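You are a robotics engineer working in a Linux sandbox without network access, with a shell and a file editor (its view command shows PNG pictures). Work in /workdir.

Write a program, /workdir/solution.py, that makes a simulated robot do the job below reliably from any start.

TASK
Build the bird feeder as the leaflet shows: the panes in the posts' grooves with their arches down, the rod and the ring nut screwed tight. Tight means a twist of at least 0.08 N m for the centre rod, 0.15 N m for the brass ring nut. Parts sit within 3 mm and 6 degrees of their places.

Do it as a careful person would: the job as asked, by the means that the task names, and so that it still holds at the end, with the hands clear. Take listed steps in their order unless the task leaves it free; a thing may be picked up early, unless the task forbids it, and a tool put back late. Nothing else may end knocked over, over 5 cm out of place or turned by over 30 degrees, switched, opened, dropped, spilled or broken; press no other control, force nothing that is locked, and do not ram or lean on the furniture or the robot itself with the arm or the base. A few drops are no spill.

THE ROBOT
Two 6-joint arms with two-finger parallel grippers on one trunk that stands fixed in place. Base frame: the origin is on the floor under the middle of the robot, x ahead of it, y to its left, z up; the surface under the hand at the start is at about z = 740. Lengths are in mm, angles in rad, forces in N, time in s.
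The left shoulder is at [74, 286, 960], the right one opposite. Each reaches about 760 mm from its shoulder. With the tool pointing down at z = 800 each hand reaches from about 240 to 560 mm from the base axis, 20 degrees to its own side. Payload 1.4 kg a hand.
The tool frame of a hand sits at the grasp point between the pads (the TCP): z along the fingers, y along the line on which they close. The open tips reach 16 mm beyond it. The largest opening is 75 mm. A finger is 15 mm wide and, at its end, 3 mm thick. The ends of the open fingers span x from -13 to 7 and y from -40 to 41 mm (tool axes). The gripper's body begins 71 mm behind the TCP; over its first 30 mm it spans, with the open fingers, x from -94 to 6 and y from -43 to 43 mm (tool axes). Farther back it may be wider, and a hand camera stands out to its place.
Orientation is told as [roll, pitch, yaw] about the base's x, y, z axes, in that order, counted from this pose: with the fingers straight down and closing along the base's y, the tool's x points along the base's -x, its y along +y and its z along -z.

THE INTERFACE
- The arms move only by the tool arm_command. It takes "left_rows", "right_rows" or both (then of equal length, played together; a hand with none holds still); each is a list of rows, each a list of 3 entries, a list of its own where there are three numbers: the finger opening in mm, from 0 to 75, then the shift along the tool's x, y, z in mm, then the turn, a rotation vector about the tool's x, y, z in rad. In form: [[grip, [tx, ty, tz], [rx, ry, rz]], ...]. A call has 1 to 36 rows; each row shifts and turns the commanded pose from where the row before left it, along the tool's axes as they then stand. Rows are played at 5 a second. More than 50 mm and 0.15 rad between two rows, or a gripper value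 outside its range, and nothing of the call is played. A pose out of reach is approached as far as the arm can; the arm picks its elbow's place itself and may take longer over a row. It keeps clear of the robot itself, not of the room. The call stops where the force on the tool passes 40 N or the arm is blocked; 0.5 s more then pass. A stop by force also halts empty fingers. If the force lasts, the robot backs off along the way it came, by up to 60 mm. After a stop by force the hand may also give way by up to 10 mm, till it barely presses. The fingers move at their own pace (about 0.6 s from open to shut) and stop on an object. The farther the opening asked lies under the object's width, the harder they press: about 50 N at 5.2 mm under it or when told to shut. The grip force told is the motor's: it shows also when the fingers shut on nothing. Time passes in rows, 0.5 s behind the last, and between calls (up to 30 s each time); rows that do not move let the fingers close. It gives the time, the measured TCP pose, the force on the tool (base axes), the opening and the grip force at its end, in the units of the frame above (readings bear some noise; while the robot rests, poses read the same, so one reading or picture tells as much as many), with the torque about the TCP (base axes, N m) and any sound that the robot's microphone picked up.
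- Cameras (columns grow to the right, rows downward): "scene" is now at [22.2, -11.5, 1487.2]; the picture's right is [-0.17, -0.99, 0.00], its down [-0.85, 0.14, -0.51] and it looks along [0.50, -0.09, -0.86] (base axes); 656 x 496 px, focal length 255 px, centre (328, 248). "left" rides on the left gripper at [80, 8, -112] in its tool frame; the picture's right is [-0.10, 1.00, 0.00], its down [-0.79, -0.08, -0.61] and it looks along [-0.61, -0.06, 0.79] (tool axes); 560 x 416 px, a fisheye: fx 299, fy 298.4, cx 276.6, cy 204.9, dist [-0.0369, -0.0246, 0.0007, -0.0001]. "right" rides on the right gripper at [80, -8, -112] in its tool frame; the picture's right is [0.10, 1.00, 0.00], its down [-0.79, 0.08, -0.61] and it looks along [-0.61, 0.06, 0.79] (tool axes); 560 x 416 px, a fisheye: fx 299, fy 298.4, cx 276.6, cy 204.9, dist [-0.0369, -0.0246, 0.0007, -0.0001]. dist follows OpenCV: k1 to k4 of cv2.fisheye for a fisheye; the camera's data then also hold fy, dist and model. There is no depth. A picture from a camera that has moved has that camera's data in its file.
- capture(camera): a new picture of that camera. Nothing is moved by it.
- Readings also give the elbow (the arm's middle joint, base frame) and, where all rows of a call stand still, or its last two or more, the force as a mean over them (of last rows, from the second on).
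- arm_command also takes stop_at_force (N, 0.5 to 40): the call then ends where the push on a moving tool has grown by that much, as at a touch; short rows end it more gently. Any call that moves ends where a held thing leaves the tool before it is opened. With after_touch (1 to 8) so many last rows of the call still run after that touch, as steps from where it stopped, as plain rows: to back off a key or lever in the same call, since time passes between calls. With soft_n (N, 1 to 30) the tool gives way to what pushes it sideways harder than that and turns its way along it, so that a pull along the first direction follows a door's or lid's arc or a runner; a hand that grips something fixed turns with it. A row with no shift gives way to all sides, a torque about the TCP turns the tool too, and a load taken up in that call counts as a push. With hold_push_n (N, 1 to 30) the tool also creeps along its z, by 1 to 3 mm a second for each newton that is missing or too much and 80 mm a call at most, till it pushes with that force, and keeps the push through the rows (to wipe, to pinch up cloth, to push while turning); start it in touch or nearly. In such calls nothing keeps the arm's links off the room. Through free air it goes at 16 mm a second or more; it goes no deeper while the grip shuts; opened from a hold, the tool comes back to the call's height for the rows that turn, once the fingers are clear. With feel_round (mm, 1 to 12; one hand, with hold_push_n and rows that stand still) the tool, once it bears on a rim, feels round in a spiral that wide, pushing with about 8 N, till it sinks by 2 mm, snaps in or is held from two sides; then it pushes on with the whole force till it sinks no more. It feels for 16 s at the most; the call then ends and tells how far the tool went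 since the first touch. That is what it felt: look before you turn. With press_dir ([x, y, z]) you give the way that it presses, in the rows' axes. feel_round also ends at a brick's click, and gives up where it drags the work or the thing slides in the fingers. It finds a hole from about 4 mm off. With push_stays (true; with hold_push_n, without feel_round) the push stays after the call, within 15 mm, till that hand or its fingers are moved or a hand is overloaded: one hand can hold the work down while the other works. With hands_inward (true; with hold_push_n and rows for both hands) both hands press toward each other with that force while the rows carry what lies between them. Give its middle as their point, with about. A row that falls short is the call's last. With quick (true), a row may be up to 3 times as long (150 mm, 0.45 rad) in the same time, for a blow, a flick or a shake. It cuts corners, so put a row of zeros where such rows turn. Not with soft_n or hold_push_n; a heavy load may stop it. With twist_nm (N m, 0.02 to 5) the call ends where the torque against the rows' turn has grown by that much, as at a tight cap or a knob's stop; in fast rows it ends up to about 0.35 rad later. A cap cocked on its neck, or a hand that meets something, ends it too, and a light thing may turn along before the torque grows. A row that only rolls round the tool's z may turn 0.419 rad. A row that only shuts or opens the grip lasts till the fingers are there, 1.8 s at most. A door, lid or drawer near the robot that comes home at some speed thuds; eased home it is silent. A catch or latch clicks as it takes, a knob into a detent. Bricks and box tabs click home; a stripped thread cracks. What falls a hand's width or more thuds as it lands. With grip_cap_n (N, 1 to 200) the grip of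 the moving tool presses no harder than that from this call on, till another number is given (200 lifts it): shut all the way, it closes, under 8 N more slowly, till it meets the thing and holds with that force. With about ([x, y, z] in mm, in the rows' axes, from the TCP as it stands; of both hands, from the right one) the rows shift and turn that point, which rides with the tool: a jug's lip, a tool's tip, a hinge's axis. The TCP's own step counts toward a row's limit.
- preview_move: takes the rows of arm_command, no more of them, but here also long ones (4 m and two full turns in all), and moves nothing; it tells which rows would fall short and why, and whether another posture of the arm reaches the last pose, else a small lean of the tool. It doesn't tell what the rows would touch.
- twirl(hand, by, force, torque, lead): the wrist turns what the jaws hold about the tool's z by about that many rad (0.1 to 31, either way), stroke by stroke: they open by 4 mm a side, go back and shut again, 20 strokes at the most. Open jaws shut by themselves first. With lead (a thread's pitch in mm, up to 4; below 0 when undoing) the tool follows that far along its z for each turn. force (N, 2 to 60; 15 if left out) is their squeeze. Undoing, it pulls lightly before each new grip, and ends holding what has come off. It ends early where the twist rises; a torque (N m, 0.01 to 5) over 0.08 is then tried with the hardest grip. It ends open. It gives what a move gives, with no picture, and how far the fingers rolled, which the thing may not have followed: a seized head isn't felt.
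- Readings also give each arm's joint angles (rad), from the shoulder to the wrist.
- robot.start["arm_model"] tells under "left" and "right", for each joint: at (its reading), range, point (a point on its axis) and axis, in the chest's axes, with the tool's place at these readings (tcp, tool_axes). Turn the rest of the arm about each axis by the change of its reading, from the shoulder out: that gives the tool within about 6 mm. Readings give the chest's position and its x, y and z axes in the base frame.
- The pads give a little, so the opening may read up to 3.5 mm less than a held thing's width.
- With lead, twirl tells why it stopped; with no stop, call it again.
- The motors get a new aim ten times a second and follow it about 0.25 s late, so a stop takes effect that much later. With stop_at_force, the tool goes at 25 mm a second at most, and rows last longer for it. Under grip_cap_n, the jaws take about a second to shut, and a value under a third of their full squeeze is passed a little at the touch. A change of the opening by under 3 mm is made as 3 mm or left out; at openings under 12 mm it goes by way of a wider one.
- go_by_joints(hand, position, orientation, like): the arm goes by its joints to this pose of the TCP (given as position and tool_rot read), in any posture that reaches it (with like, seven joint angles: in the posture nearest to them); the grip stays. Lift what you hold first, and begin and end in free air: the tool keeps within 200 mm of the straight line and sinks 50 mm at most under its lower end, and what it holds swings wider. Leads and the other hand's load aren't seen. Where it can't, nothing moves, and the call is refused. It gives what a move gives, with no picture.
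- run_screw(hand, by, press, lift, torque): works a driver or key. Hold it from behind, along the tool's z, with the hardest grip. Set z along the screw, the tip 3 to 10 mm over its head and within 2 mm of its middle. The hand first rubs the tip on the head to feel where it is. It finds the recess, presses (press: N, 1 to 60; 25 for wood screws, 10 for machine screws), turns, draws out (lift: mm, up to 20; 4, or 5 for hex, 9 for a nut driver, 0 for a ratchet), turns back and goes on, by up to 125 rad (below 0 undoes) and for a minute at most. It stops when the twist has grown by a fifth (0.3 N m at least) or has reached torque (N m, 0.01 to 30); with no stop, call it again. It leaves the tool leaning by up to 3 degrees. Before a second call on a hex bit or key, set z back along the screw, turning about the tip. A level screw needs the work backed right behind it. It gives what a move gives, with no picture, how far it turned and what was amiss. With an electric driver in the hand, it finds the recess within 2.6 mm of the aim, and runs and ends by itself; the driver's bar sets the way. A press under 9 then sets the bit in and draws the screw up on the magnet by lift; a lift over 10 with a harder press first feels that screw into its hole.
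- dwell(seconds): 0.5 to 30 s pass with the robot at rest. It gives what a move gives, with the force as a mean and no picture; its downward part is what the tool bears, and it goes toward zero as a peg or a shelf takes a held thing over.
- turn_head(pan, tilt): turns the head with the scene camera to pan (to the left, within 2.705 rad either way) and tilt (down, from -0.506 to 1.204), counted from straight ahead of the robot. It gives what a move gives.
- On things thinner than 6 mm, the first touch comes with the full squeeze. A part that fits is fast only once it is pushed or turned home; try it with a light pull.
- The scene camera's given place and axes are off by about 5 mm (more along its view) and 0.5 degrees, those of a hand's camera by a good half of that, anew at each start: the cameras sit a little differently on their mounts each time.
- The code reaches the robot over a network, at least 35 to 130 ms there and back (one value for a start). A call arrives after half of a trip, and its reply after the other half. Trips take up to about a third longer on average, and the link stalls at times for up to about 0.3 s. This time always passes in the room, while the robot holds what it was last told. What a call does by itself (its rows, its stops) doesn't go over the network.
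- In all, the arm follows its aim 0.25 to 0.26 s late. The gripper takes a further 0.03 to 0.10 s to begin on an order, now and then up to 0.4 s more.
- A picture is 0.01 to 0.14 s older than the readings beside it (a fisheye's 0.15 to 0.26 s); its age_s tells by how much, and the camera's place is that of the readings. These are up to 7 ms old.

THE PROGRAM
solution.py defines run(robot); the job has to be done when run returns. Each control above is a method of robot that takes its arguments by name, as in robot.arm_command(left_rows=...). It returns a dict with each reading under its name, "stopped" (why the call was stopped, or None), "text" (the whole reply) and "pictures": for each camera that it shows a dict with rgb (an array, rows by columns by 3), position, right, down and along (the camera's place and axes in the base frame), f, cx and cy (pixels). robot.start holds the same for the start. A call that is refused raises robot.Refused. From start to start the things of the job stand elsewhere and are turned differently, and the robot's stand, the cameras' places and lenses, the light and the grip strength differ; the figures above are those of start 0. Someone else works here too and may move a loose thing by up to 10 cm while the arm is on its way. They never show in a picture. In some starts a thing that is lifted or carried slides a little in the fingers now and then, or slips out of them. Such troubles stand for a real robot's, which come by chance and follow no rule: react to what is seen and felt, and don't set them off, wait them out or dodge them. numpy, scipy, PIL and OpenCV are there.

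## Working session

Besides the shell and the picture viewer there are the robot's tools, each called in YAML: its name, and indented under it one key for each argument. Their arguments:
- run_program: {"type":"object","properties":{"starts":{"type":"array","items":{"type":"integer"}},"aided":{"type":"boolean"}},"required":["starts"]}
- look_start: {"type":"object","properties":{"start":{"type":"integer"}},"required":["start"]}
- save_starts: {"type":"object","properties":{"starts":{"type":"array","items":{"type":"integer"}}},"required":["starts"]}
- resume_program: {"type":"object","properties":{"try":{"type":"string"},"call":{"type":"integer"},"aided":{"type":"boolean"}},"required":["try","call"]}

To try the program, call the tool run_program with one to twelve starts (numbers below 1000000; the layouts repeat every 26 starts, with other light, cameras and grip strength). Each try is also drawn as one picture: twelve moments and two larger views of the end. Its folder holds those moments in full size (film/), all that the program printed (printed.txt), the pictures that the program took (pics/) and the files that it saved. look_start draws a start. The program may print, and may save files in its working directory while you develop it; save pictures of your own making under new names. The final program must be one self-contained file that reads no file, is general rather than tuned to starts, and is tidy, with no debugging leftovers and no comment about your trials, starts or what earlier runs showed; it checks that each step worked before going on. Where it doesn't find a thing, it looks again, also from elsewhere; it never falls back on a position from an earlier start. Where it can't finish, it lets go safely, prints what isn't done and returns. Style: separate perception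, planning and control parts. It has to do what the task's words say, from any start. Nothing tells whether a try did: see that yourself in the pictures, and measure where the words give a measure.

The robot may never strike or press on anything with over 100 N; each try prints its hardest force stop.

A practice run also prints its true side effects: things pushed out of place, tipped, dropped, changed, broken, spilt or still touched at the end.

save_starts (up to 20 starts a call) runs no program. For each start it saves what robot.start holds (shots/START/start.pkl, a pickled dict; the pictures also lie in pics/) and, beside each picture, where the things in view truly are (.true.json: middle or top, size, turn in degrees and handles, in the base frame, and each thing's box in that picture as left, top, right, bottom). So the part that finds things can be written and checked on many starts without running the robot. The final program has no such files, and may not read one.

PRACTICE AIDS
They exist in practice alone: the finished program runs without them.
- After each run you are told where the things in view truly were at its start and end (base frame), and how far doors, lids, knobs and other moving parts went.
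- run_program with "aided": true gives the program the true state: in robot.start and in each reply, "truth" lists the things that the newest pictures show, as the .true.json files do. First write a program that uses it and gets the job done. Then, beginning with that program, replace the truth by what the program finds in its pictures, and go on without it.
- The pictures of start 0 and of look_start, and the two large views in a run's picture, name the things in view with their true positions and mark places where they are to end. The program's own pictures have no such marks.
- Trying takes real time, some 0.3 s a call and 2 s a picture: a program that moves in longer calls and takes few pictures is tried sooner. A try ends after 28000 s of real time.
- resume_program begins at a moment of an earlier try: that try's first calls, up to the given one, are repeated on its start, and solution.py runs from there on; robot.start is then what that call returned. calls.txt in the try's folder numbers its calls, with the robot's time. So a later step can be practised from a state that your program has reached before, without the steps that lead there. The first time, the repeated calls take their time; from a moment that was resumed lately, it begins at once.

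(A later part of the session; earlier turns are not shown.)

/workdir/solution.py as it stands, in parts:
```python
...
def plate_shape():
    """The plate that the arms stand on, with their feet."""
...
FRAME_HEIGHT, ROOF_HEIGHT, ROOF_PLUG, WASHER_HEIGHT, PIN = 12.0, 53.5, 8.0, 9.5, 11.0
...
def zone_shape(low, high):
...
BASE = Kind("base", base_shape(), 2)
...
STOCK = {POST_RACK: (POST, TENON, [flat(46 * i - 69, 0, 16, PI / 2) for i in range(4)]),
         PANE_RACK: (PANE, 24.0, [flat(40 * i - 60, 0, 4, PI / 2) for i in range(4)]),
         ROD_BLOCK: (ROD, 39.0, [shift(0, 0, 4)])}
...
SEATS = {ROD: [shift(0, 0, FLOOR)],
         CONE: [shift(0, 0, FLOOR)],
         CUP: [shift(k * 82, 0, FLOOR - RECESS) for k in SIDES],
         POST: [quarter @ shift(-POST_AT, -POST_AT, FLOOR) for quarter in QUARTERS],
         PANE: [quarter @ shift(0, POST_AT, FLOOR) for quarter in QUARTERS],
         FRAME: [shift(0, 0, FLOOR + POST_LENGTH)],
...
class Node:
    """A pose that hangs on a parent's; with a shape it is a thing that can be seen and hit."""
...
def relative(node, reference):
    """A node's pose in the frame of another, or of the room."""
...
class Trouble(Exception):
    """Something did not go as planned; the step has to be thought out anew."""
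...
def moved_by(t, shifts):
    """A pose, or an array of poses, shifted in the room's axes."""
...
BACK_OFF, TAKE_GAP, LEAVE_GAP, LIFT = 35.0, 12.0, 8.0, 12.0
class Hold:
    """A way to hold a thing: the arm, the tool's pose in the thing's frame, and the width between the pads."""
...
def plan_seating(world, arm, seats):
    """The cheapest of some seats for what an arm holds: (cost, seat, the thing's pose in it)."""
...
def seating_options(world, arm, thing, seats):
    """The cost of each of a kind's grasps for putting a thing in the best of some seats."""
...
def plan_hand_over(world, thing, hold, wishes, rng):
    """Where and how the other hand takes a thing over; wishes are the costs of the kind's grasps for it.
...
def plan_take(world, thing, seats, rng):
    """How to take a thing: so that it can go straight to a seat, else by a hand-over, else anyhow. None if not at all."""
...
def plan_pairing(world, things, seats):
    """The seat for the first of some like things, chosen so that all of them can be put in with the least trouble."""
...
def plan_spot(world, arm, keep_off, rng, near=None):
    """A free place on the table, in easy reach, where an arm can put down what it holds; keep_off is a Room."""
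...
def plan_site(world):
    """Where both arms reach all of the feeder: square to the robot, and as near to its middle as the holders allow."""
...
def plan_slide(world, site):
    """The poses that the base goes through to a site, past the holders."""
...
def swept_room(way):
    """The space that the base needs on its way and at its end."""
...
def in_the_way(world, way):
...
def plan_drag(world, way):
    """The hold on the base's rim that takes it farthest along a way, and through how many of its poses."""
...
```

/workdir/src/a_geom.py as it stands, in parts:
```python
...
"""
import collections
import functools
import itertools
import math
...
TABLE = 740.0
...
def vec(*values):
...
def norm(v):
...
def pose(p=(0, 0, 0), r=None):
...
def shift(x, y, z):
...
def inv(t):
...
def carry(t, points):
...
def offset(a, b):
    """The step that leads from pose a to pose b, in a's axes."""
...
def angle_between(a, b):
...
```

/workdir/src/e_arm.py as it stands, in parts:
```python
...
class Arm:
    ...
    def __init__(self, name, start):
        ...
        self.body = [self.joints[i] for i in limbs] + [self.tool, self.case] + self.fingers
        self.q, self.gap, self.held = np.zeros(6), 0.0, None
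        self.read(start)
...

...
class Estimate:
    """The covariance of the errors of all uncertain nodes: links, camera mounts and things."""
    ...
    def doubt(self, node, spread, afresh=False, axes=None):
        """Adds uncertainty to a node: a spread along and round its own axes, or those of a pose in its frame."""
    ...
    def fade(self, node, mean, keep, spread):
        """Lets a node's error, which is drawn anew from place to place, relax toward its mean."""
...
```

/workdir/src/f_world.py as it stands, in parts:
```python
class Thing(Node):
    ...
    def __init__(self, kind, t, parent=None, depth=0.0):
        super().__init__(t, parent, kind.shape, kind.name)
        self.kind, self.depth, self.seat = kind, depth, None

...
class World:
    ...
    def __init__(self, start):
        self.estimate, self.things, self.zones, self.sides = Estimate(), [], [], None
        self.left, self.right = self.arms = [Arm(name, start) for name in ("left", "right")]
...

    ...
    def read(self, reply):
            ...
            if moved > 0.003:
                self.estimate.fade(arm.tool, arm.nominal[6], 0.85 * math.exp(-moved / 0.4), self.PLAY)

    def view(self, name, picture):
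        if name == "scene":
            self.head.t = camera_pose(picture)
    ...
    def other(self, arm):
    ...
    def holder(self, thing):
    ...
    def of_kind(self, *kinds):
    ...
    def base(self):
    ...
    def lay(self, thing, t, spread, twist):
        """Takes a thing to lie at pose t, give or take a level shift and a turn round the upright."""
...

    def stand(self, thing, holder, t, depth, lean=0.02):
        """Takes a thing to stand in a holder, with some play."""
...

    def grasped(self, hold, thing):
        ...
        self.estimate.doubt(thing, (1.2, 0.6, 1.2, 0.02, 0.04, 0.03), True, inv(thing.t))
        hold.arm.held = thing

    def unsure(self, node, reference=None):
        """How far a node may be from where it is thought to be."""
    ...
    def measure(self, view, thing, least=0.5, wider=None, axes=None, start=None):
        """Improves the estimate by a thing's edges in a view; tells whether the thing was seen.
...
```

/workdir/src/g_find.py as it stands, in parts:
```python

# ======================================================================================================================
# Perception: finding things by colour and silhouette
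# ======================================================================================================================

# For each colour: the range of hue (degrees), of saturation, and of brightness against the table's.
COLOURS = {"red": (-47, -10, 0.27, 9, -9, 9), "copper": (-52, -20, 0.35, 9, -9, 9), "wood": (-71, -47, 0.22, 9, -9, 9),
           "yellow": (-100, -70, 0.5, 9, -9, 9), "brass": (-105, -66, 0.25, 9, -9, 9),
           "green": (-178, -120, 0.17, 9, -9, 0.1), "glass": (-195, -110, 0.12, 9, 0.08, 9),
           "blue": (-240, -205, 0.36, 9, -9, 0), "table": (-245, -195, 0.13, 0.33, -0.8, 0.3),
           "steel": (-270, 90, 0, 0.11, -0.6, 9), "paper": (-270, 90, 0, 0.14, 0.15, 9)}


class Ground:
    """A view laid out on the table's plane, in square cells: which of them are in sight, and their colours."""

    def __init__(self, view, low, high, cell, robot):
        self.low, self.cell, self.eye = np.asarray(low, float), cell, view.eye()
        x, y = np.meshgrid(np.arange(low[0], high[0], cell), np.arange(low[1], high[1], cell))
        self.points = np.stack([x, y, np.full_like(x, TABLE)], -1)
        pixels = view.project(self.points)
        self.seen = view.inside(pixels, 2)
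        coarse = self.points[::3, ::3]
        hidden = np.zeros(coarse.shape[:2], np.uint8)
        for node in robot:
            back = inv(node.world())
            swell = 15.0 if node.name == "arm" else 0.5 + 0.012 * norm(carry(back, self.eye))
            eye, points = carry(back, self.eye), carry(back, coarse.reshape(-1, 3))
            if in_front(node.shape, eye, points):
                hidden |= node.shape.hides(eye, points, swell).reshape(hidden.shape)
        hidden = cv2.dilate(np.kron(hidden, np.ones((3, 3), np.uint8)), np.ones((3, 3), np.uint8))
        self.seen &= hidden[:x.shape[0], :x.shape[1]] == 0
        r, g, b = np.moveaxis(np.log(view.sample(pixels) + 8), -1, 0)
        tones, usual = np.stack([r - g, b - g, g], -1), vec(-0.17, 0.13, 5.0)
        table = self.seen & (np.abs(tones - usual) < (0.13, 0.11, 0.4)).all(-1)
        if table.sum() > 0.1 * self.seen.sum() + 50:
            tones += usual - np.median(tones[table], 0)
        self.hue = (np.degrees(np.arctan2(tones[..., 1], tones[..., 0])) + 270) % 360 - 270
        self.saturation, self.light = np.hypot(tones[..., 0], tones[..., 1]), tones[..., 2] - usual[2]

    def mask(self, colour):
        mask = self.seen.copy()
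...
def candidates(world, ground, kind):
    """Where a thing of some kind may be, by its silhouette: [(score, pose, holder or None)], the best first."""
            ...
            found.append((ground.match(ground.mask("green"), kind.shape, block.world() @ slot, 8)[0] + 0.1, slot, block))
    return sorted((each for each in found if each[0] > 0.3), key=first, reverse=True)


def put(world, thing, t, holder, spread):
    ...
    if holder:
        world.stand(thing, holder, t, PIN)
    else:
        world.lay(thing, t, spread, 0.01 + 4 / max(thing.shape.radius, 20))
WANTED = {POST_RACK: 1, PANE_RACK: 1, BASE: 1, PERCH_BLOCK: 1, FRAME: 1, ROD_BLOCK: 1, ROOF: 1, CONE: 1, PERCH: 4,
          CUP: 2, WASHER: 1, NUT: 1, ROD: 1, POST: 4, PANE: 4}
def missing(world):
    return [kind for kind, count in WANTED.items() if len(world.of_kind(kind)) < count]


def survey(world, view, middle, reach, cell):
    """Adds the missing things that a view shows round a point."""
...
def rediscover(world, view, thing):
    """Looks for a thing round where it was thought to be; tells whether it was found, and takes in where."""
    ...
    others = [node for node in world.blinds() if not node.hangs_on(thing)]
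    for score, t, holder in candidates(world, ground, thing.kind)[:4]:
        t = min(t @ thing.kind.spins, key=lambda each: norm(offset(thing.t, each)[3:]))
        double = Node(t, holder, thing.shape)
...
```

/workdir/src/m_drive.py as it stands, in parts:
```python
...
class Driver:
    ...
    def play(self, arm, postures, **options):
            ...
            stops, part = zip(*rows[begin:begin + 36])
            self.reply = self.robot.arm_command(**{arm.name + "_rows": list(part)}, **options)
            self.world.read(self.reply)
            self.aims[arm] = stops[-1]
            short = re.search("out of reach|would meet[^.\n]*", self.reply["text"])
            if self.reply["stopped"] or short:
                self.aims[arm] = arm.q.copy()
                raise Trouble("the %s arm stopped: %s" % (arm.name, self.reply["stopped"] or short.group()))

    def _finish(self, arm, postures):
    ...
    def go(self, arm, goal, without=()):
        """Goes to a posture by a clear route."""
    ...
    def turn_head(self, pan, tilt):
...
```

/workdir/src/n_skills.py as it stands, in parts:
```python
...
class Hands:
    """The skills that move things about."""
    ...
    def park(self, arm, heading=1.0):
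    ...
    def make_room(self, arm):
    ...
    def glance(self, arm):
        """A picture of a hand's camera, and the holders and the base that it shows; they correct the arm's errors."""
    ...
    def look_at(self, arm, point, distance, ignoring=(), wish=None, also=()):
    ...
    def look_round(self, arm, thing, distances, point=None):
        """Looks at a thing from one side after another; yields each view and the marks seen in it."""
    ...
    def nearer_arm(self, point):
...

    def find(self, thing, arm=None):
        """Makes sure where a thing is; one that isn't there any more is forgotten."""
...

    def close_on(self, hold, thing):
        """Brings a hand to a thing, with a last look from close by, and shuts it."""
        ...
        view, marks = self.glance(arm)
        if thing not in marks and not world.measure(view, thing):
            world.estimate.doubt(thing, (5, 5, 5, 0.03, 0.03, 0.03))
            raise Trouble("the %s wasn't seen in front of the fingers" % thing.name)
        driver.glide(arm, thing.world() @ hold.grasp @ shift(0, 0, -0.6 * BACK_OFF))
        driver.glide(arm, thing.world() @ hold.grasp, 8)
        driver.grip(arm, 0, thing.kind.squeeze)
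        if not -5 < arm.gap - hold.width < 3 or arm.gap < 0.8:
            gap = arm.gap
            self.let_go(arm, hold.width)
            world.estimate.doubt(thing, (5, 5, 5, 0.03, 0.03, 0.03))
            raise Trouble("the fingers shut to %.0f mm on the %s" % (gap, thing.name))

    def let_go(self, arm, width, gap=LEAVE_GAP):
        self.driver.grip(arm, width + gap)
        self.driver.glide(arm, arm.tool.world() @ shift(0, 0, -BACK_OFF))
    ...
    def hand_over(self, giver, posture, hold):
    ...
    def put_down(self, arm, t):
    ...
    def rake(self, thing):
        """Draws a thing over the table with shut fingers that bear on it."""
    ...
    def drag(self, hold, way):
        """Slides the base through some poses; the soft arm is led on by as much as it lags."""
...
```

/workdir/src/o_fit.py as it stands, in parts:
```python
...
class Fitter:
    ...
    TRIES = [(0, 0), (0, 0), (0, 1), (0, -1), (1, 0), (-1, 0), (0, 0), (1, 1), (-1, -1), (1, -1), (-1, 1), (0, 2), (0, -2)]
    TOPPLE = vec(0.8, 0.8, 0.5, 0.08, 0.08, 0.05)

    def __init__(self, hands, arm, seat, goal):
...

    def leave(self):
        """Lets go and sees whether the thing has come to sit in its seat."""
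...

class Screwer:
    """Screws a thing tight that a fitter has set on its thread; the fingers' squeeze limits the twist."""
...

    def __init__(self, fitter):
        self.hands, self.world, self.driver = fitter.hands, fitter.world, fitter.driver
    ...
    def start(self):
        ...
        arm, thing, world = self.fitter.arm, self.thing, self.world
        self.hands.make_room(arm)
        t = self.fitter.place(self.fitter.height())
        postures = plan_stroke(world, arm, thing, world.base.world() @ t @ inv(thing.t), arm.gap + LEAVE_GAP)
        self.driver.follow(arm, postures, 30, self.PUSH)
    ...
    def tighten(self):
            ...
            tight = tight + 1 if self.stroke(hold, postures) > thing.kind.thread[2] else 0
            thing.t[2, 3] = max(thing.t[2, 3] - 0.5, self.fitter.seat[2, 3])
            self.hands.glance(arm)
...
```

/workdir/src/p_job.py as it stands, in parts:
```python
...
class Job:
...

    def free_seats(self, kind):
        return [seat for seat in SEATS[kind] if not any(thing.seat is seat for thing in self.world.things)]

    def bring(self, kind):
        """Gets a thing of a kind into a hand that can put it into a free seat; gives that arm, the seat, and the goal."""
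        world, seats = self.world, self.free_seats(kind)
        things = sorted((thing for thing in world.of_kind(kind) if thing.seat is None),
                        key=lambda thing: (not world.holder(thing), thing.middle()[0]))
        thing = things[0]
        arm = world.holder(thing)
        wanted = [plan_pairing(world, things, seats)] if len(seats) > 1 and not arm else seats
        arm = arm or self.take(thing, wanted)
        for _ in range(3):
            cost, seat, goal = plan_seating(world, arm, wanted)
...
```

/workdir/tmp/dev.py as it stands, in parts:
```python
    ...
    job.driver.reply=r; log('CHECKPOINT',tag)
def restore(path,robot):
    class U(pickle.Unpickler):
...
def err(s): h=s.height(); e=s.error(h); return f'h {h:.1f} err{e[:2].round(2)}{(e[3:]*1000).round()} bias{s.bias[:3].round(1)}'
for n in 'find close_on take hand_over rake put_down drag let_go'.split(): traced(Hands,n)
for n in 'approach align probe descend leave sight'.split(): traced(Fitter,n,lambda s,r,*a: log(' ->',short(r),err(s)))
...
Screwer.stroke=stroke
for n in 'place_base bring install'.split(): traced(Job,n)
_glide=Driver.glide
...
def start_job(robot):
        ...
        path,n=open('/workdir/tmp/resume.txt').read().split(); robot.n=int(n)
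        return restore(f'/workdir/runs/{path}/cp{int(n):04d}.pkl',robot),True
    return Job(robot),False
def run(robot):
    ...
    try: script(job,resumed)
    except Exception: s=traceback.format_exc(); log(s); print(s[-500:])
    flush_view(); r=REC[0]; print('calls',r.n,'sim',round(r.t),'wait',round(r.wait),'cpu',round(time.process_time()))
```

```bash
cd /workdir/tmp; cat > e.py <<'E'
from ed import *
# ---- world
sub('src/f_world.py','self.estimate, self.things, self.zones, self.sides = Estimate(), [], [], None','self.estimate, self.things, self.zones, self.sides, self.refuted = Estimate(), [], [], None, []')
sub('src/f_world.py','''                self.estimate.fade(arm.tool, arm.nominal[6], 0.85 * math.exp(-moved / 0.4), self.PLAY)
''','''                self.estimate.fade(arm.tool, arm.nominal[6], 0.85 * math.exp(-moved / 0.4), self.PLAY)
            if arm.held and arm.gap < 0.45 * arm.pinch:
                self.lose(arm.held)
''')
sub('src/f_world.py','''    def stand(self, thing''','''    def lose(self, thing):
        """Takes a thing to lie somewhere under where it was."""
        for arm in self.arms:
            arm.held = None if arm.held is thing else arm.held
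        rest = thing.kind.rests[0][0]
        x, y, _ = thing.middle() - carry(rest, thing.shape.middle)
        self.lay(thing, shift(x, y, TABLE) @ rest, 40.0, 1.0)

    def forget(self, thing):
        self.things.remove(thing)
        self.refuted.append((thing.kind, thing.middle()))

    def stand(self, thing''')
sub('src/f_world.py','''        hold.arm.held = thing
''','''        hold.arm.held, hold.arm.pinch = thing, hold.arm.gap
''')
sub('src/f_world.py','''    def unsure(self''','''    def free_seats(self, kind):
        return [seat for seat in SEATS[kind] if not any(thing.seat is seat for thing in self.things)]

    def misfit(self, thing, seat):
        """How far the middle of a thing is from where it belongs in a seat, and how far it leans."""
        t = inv(seat) @ relative(thing, self.base)
        return carry(t, thing.shape.middle) - thing.shape.middle, angle_between(t[:3, 2], Z)

    def sits(self, thing, seat):
        way, lean = self.misfit(thing, seat)
        return norm(way) < 2.7 and lean < 0.09

    def unsure(self''')
sub('src/e_arm.py','self.q, self.gap, self.held = np.zeros(6), 0.0, None','self.q, self.gap, self.held, self.pinch = np.zeros(6), 0.0, None, 0.0')
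# ---- finding
sub('src/g_find.py','''    return sorted((each for each in found if each[0] > 0.3), key=first, reverse=True)
''','''
    def refutals(t, holder):
        middle = carry(Node(t, holder).world(), kind.shape.middle)
        return sum(other is kind and norm(middle - where) < 25 for other, where in world.refuted)

    found = [(score - 0.25 * refutals(t, holder), t, holder) for score, t, holder in found]
    return sorted((each for each in found if each[0] > 0.3), key=first, reverse=True)


def niches(world, thing):
    """The free places near a thing, in holders or on the base, that are made for its kind: [(pose, holder)]."""
    places = [(seat, world.base) for seat in SEATS.get(thing.kind, ()) if world.of_kind(BASE)]
    places += [(t, holder) for holder in world.of_kind(*STOCK) if STOCK[holder.kind][0] is thing.kind
               for t in STOCK[holder.kind][2]]
    taken = [other.world()[:3, 3] for other in world.of_kind(thing.kind) if other is not thing]
    return [(t, holder) for t, holder in places for at in [(holder.world() @ t)[:3, 3]]
            if norm((at - thing.middle())[:2]) < 90 and all(norm(at - other) > 15 for other in taken)]
''')
sub('src/g_find.py','''        world.stand(thing, holder, t, PIN)
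''','''        world.stand(thing, holder, t, STOCK[holder.kind][1] if holder.kind in STOCK else thing.kind.entry)
''')
sub('src/g_find.py','''    return [kind for kind, count in WANTED.items() if len(world.of_kind(kind)) < count]
''','''    """The kinds of which too few are known; what comes in a holder counts only once that is known."""
    awaited = [STOCK[holder][0] for holder in STOCK if not world.of_kind(holder)]
    return [kind for kind, count in WANTED.items() if len(world.of_kind(kind)) < count and kind not in awaited]
''')
sub('src/g_find.py','''    for score, t, holder in candidates(world, ground, thing.kind)[:4]:
''','''    for score, t, holder in candidates(world, ground, thing.kind)[:4] + [(0.6, *niche) for niche in niches(world, thing)]:
''')
# ---- driver
sub('src/m_drive.py','''            self.reply = self.robot.arm_command(**{arm.name + "_rows": list(part)}, **options)
            self.world.read(self.reply)
''','''            load, self.reply = arm.held, self.robot.arm_command(**{arm.name + "_rows": list(part)}, **options)
            self.world.read(self.reply)
''')
sub('src/m_drive.py','''            if self.reply["stopped"] or short:
                self.aims[arm] = arm.q.copy()
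                raise Trouble("the %s arm stopped: %s" % (arm.name, self.reply["stopped"] or short.group()))
''','''            cause = self.reply["stopped"] or (short and short.group()) or (load is not arm.held and "it lost its load")
            if cause:
                self.aims[arm] = arm.q.copy()
                raise Trouble("the %s arm stopped: %s" % (arm.name, cause))
''')
# ---- skills
cut('src/n_skills.py','    def find(self','    def close_on(','''    def overviews(self):
        """Yields views of the table from one place after another, each with the middle, reach and grain to search."""
        world = self.world
        for heading, pans in ((1.6, (0.0,)), (0.5, (0.5, -0.5)), (2.3, (0.0,))):
            for arm in world.arms:
                self.park(arm, heading)
            for pan in pans:
                self.driver.turn_head(pan, 1.05)
                yield self.driver.look("scene"), vec(500, 0, TABLE), 1000, 2.5
        for x, y in itertools.product((300, 620), np.linspace(world.sides[0] + 130, world.sides[1] - 130, 5)):
            point = vec(x, y, TABLE)
            with contextlib.suppress(Trouble):
                self.make_room(self.nearer_arm(point))
                yield self.look_at(self.nearer_arm(point), point, 330, world.things)[0], point, 260, 2.0

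    def search(self, kinds):
        """Looks over the table till nothing of some kinds is missing; tells whether that came about."""
        for overview in self.overviews():
            survey(self.world, *overview)
            if not set(kinds) & set(missing(self.world)):
                return True
        return False

    def find(self, thing, arm=None):
        """Makes sure where a thing is; one that isn't there any more is forgotten."""
        world, size = self.world, thing.shape.radius
        arm = arm or self.nearer_arm(thing.middle())
        for view, marks in self.look_round(arm, thing, (160 + size, 220 + size, 260 + size)):
            if thing in marks or (thing.parent and world.measure(view, thing)) or rediscover(world, view, thing):
                return
        if thing.kind is not BASE:
            world.forget(thing)
        raise Trouble("the %s isn't where it was" % thing.name)

''')
sub('src/n_skills.py','''        if thing not in marks and not world.measure(view, thing):
''','''        if thing not in marks and not world.measure(view, thing, 0.45) and not world.holder(thing):
''')
sub('src/n_skills.py','''        driver.glide(arm, thing.world() @ hold.grasp @ shift(0, 0, -0.6 * BACK_OFF))
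        driver.glide(arm, thing.world() @ hold.grasp, 8)
        driver.grip(arm, 0, thing.kind.squeeze)
        if not -5 < arm.gap - hold.width < 3 or arm.gap < 0.8:
            gap = arm.gap
            self.let_go(arm, hold.width)
            world.estimate.doubt(thing, (5, 5, 5, 0.03, 0.03, 0.03))
            raise Trouble("the fingers shut to %.0f mm on the %s" % (gap, thing.name))
''','''        try:
            driver.glide(arm, thing.world() @ hold.grasp @ shift(0, 0, -0.6 * BACK_OFF))
            driver.glide(arm, thing.world() @ hold.grasp, 8)
            driver.grip(arm, 0, thing.kind.squeeze)
            if not -5 < arm.gap - hold.width < 3 or arm.gap < 0.8:
                raise Trouble("the fingers shut to %.0f mm on the %s" % (arm.gap, thing.name))
        except Trouble:
            self.let_go(arm, max(hold.width, arm.gap))
            world.estimate.doubt(thing, (5, 5, 5, 0.03, 0.03, 0.03))
            raise
''')
sub('src/a_geom.py','import collections\n','import collections\nimport contextlib\n')
cut('src/o_fit.py','    def leave(self):','class Screwer','''    def withdraw(self):
        """Takes the thing straight up and out again, if it is still held."""
        if self.arm.held:
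            rise = max(self.kind.entry + LIFT - self.height(), 0)
            self.driver.glide(self.arm, moved_by(self.arm.tool.world(), rise * Z), 8)

    def leave(self):
        """Lets go and sees whether the thing has come to sit in its seat."""
        world, thing = self.world, self.thing
        self.arm.held = None
        world.stand(thing, world.base, self.goal, self.kind.entry, 0.008)
        self.hands.let_go(self.arm, self.arm.gap + 1)
        for node in self.mates + [world.base]:
            world.estimate.doubt(node, (0.4, 0.4, 0, 0, 0, 0.003))
        seen = False
        for arm in (self.witness, self.arm):
            view = self.hands.glance(arm)[0]
            seen |= world.measure(view, thing, 0.4, self.UNSEATED)
            self.take_in(view)
        if not seen:
            world.estimate.doubt(thing, self.UNSEATED)
            self.hands.find(thing, self.arm)
        if not world.sits(thing, self.seat):
            raise Trouble("the %s doesn't sit in its place" % thing.name)
        thing.seat = self.seat


''')
sub('src/o_fit.py','''    TOPPLE = vec(0.8, 0.8, 0.5, 0.08, 0.08, 0.05)
''','''    TOPPLE, UNSEATED = vec(0.8, 0.8, 0.5, 0.08, 0.08, 0.05), vec(3, 3, 5, 0.08, 0.08, 0.08)
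''')
cut('src/o_fit.py','    def __init__(self, fitter):','        self.hands.make_room(arm)\n        t = self','''    def __init__(self, hands, thing):
        self.hands, self.world, self.driver = hands, hands.world, hands.driver
        self.thing, self.seat = thing, SEATS[thing.kind][0]

    def on_thread(self):
        way, lean = self.world.misfit(self.thing, self.seat)
        return not self.world.holder(self.thing) and norm(way[:2]) < 5 and way[2] < self.thing.kind.entry and lean < 0.1

    def start(self, t):
        """Makes a first stroke with the hold that brought the thing to pose t on the base, and lets go."""
        thing, world = self.thing, self.world
        arm = world.holder(thing)
''')
sub('src/o_fit.py','''        t = self.fitter.place(self.fitter.height())
''','')
sub('src/o_fit.py','self.fitter.seat','self.seat',9)
open('/workdir/src/p_job.py','w').write('''

# ======================================================================================================================
# The job
# ======================================================================================================================

class Job:
    """Builds the feeder step by step; a step that goes wrong is thought out anew from what is then known."""

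    TRIES = 8

    def __init__(self, robot):
        self.hands = Hands(robot)
        self.world, self.driver, self.rng = self.hands.world, self.hands.driver, self.hands.rng

    def insist(self, action, *arguments):
        for _ in range(self.TRIES - 1):
            try:
                return action(*arguments)
            except Trouble as trouble:
                print("Trying again:", trouble)
        return action(*arguments)

    def begin(self):
        """Finds the things, and each arm's errors by looking at the base."""
        world = self.world
        if world.sides is None:
            world.zones = [Node(pose(), None, zone_shape((200, -1000, TABLE), (1400, 1000, 900)), "zone")]
        if not self.hands.search([BASE]):
            raise Trouble("the base is not to be found")
        for arm in world.arms:
            seen = [world.base in marks or rediscover(world, view, world.base)
                    for view, marks in self.hands.look_round(arm, world.base, (280, 240, 170, 170))]
            if sum(seen) < 2:
                raise Trouble("the %s hand's camera doesn't make out the base" % arm.name)
        if missing(world):
            self.hands.search(WANTED)

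    def take(self, thing, seats):
        """Takes a thing up, if it can be done so that it can go on to one of some seats; gives the arm."""
        world = self.world
        for _ in range(4):
            if world.unsure(thing) > 4:
                hold = plan_take(world, thing, [], self.rng)
                self.hands.find(thing, hold and hold.arm)
            hold = plan_take(world, thing, seats, self.rng)
            if hold:
                self.hands.take(hold, thing)
                return hold.arm
            self.hands.rake(thing)
        raise Trouble("the %s is out of reach" % thing.name)

    def place_base(self):
        """Clears the way for the base and slides it to where both arms reach all of it."""
        world = self.world
        site = plan_site(world)
        for _ in range(16):
            error = offset(site, world.base.t)
            if norm(error[:2]) < 8 and abs(error[5]) < 0.07:
                return
            way = plan_slide(world, site)
            things = [arm.held for arm in world.arms if arm.held] or in_the_way(world, way)
            if things:
                arm = world.holder(things[0]) or self.take(things[0], [])
                self.hands.put_down(arm, plan_spot(world, arm, swept_room(way), self.rng))
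            else:
                if world.unsure(world.base) > 5:
                    self.hands.find(world.base)
                hold, count = plan_drag(world, way)
                self.hands.drag(hold, way[:count])
                self.hands.find(world.base, hold.arm)
        raise Trouble("the base doesn't get to its place")

    def loose(self, kind):
        """The things of a kind that are still to be built in: first one that is held, then the nearest."""
        world = self.world
        if not any(thing.seat is None for thing in world.of_kind(kind)):
            self.hands.search([kind, *(holder for holder in STOCK if STOCK[holder][0] is kind)])
        things = [thing for thing in world.of_kind(kind) if thing.seat is None]
        if not things:
            raise Trouble("no %s is to be found" % kind.name)
        return sorted(things, key=lambda thing: (not world.holder(thing), thing.middle()[0]))

    def bring(self, thing, wanted):
        """Gets a thing into a hand that can put it into a seat, if it can be one of the wanted; gives its Fitter."""
        world = self.world
        for _ in range(5):
            arm = world.holder(thing) or self.take(thing, wanted)
            taker = world.other(arm)
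            for seats in (wanted, world.free_seats(thing.kind)):
                cost, seat, goal = plan_seating(world, arm, seats)
                if np.isfinite(cost):
                    return Fitter(self.hands, arm, seat, goal)
                wishes = np.minimum(seating_options(world, taker, thing, seats), 20)
                over = plan_hand_over(world, thing, Hold(arm, inv(thing.t), arm.gap), wishes, self.rng)
                if over:
                    self.hands.hand_over(arm, *over[1:])
                    break
            else:
                self.hands.put_down(arm, plan_spot(world, arm, swept_room(world.base.t[None]), self.rng))
        raise Trouble("no way to the seat for the " + thing.name)

    def install(self, kind):
        """Builds one more thing of a kind in."""
        world = self.world
        things, seats = self.loose(kind), world.free_seats(kind)
        thing, screwer = things[0], Screwer(self.hands, things[0])
        if not (kind.thread and screwer.on_thread()):
            wanted = [plan_pairing(world, things, seats)] if len(seats) > 1 and not world.holder(thing) else seats
            fitter = self.bring(thing, wanted)
            try:
                fitter.approach()
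                fitter.lower()
            except Trouble:
                fitter.withdraw()
                raise
            if not kind.thread:
                return fitter.leave()
            screwer.start(fitter.place(fitter.height()))
        screwer.tighten()

    def build(self):
        self.insist(self.begin)
        self.insist(self.place_base)
        for kind in SEATS:
            while self.world.free_seats(kind):
                self.insist(self.install, kind)
        for arm in self.world.arms:
            self.hands.park(arm)
''')
sub('tmp/dev.py',"'find close_on take","'search find close_on take")
sub('tmp/dev.py',"'place_base bring install'","'begin place_base bring install'")
sub('tmp/dev.py',"def restore(path,robot):",'''_insist=Job.insist
def insist(self,action,*a):
    _insist(self,action,*a); save(self,a[0].name if a else 'step')
Job.insist=insist
def upgrade(job):
    W=job.world; W.__dict__.setdefault('refuted',[]); W.plate.shape=plate_shape()
    for a in W.arms: a.__dict__.setdefault('pinch',a.gap)
    return job
def restore(path,robot):''')
sub('tmp/dev.py',"return restore(f'/workdir/runs/{path}/cp{int(n):04d}.pkl',robot),True","return upgrade(restore(f'/workdir/runs/{path}/cp{int(n):04d}.pkl',robot)),True")
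sub('tmp/dev.py',"print(s[-500:])","print(s.strip().splitlines()[-1])")
E
python3 e.py; head -30 ../src/a_geom.py; cat > x5.py <<'E'
def script(job,resumed):
    Job.TRIES=3
    if not resumed: return job.build()
    for kind in SEATS:
        while job.world.free_seats(kind): job.insist(job.install,kind)
    job.hands.search([])
E
cd ..; python3 build.py tmp/rec.py tmp/dev.py tmp/x5.py; echo "019_start0 601" > tmp/resume.txt; python3 -m pyflakes solution.py 2>&1 | head
```

```text
"""Builds the bird feeder with two arms, guided by the hand cameras.

The file has five parts: geometry, the shapes of the things, perception, planning, and control with the job's steps.
Lengths are in mm, angles in rad; a pose is a 4 x 4 matrix.
"""
import collections
import contextlib
import functools
import itertools
import math
import re

import cv2
import numpy as np
from scipy.sparse.csgraph import dijkstra
from scipy.spatial import ConvexHull
from scipy.spatial.transform import Rotation

cv2.setNumThreads(1)

# ======================================================================================================================
# Geometry
# ======================================================================================================================

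X, Y, Z = np.eye(3)
PI = math.pi
TABLE = 740.0
TOOL_DOWN = np.diag([-1.0, 1.0, -1.0])
python3.13: No module named pyflakes
```

```bash
cd /workdir; ls; ls src tmp runs | head -120; wc -l src/*; cat tmp/resume.txt; cat tmp/x5.py; cat build.py
```

```text
build.py
pics
runs
shots
solution.py
src
start0
tmp
runs:
002_start1
003_start1
004_start1
005_start13
005_start17
005_start9
006_start1
007_start1
007_start18
008_start0
008_start1
008_start8
009_start0
009_start1
009_start8
010_start0
011_start0
012_start0
013_start0
014_start0
015_start0
016_start0
017_start0
018_start0
019_start0
020_start10
020_start12
020_start16
020_start17
020_start3
020_start5
020_start7
020_start9

src:
a_geom.py
b_shape.py
c_robot.py
c_things.py
d_vision.py
e_arm.py
f_world.py
g_find.py
i_route.py
j_grasp.py
k_site.py
m_drive.py
n_skills.py
o_fit.py
p_job.py

tmp:
_all.py
a.png
an1.py
an10.py
an11.py
an12.py
an13.py
an14.py
an15.py
an16.py
an2.py
an3.py
an4.py
an5.py
an6.py
an7.py
an8.py
an9.py
b.png
ba.py
bl.py
c.png
cache_008_start0.pkl
cache_008_start1.pkl
cache_008_start8.pkl
cal.py
cal1.pkl
cam.py
cp.py
d.png
dev.py
dv.py
e.png
e.py
ed.py
exlib.py
gather.py
lag.py
lag2.py
lag3.py
lg.sh
lib.py
mont.py
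o.png
r1.py
rec.py
resume.txt
s1.py
s2.py
s3.py
sheet.py
sheet0.png
sheet12.png
sheet18.png
sheet6.png
sites.py
t1.py
t2.py
t3.py
t4.py
t5.py
t6.py
t7.py
t8.py
t9.py
x1.py
x2.py
   143 src/a_geom.py
   156 src/b_shape.py
    54 src/c_robot.py
   298 src/c_things.py
   218 src/d_vision.py
   180 src/e_arm.py
   199 src/f_world.py
   263 src/g_find.py
   211 src/i_route.py
   253 src/j_grasp.py
    72 src/k_site.py
    98 src/m_drive.py
   185 src/n_skills.py
   223 src/o_fit.py
   129 src/p_job.py
  2682 total
019_start0 601
def script(job,resumed):
    Job.TRIES=3
    if not resumed: return job.build()
    for kind in SEATS:
        while job.world.free_seats(kind): job.insist(job.install,kind)
    job.hands.search([])
import glob,sys
src=''.join(open(f).read() for f in sorted(glob.glob('/workdir/src/[a-z]_*.py')))
for f in sys.argv[1:]: src+='\n\n'+open(f).read()
compile(src,'solution.py','exec')
open('/workdir/solution.py','w').write(src)
```

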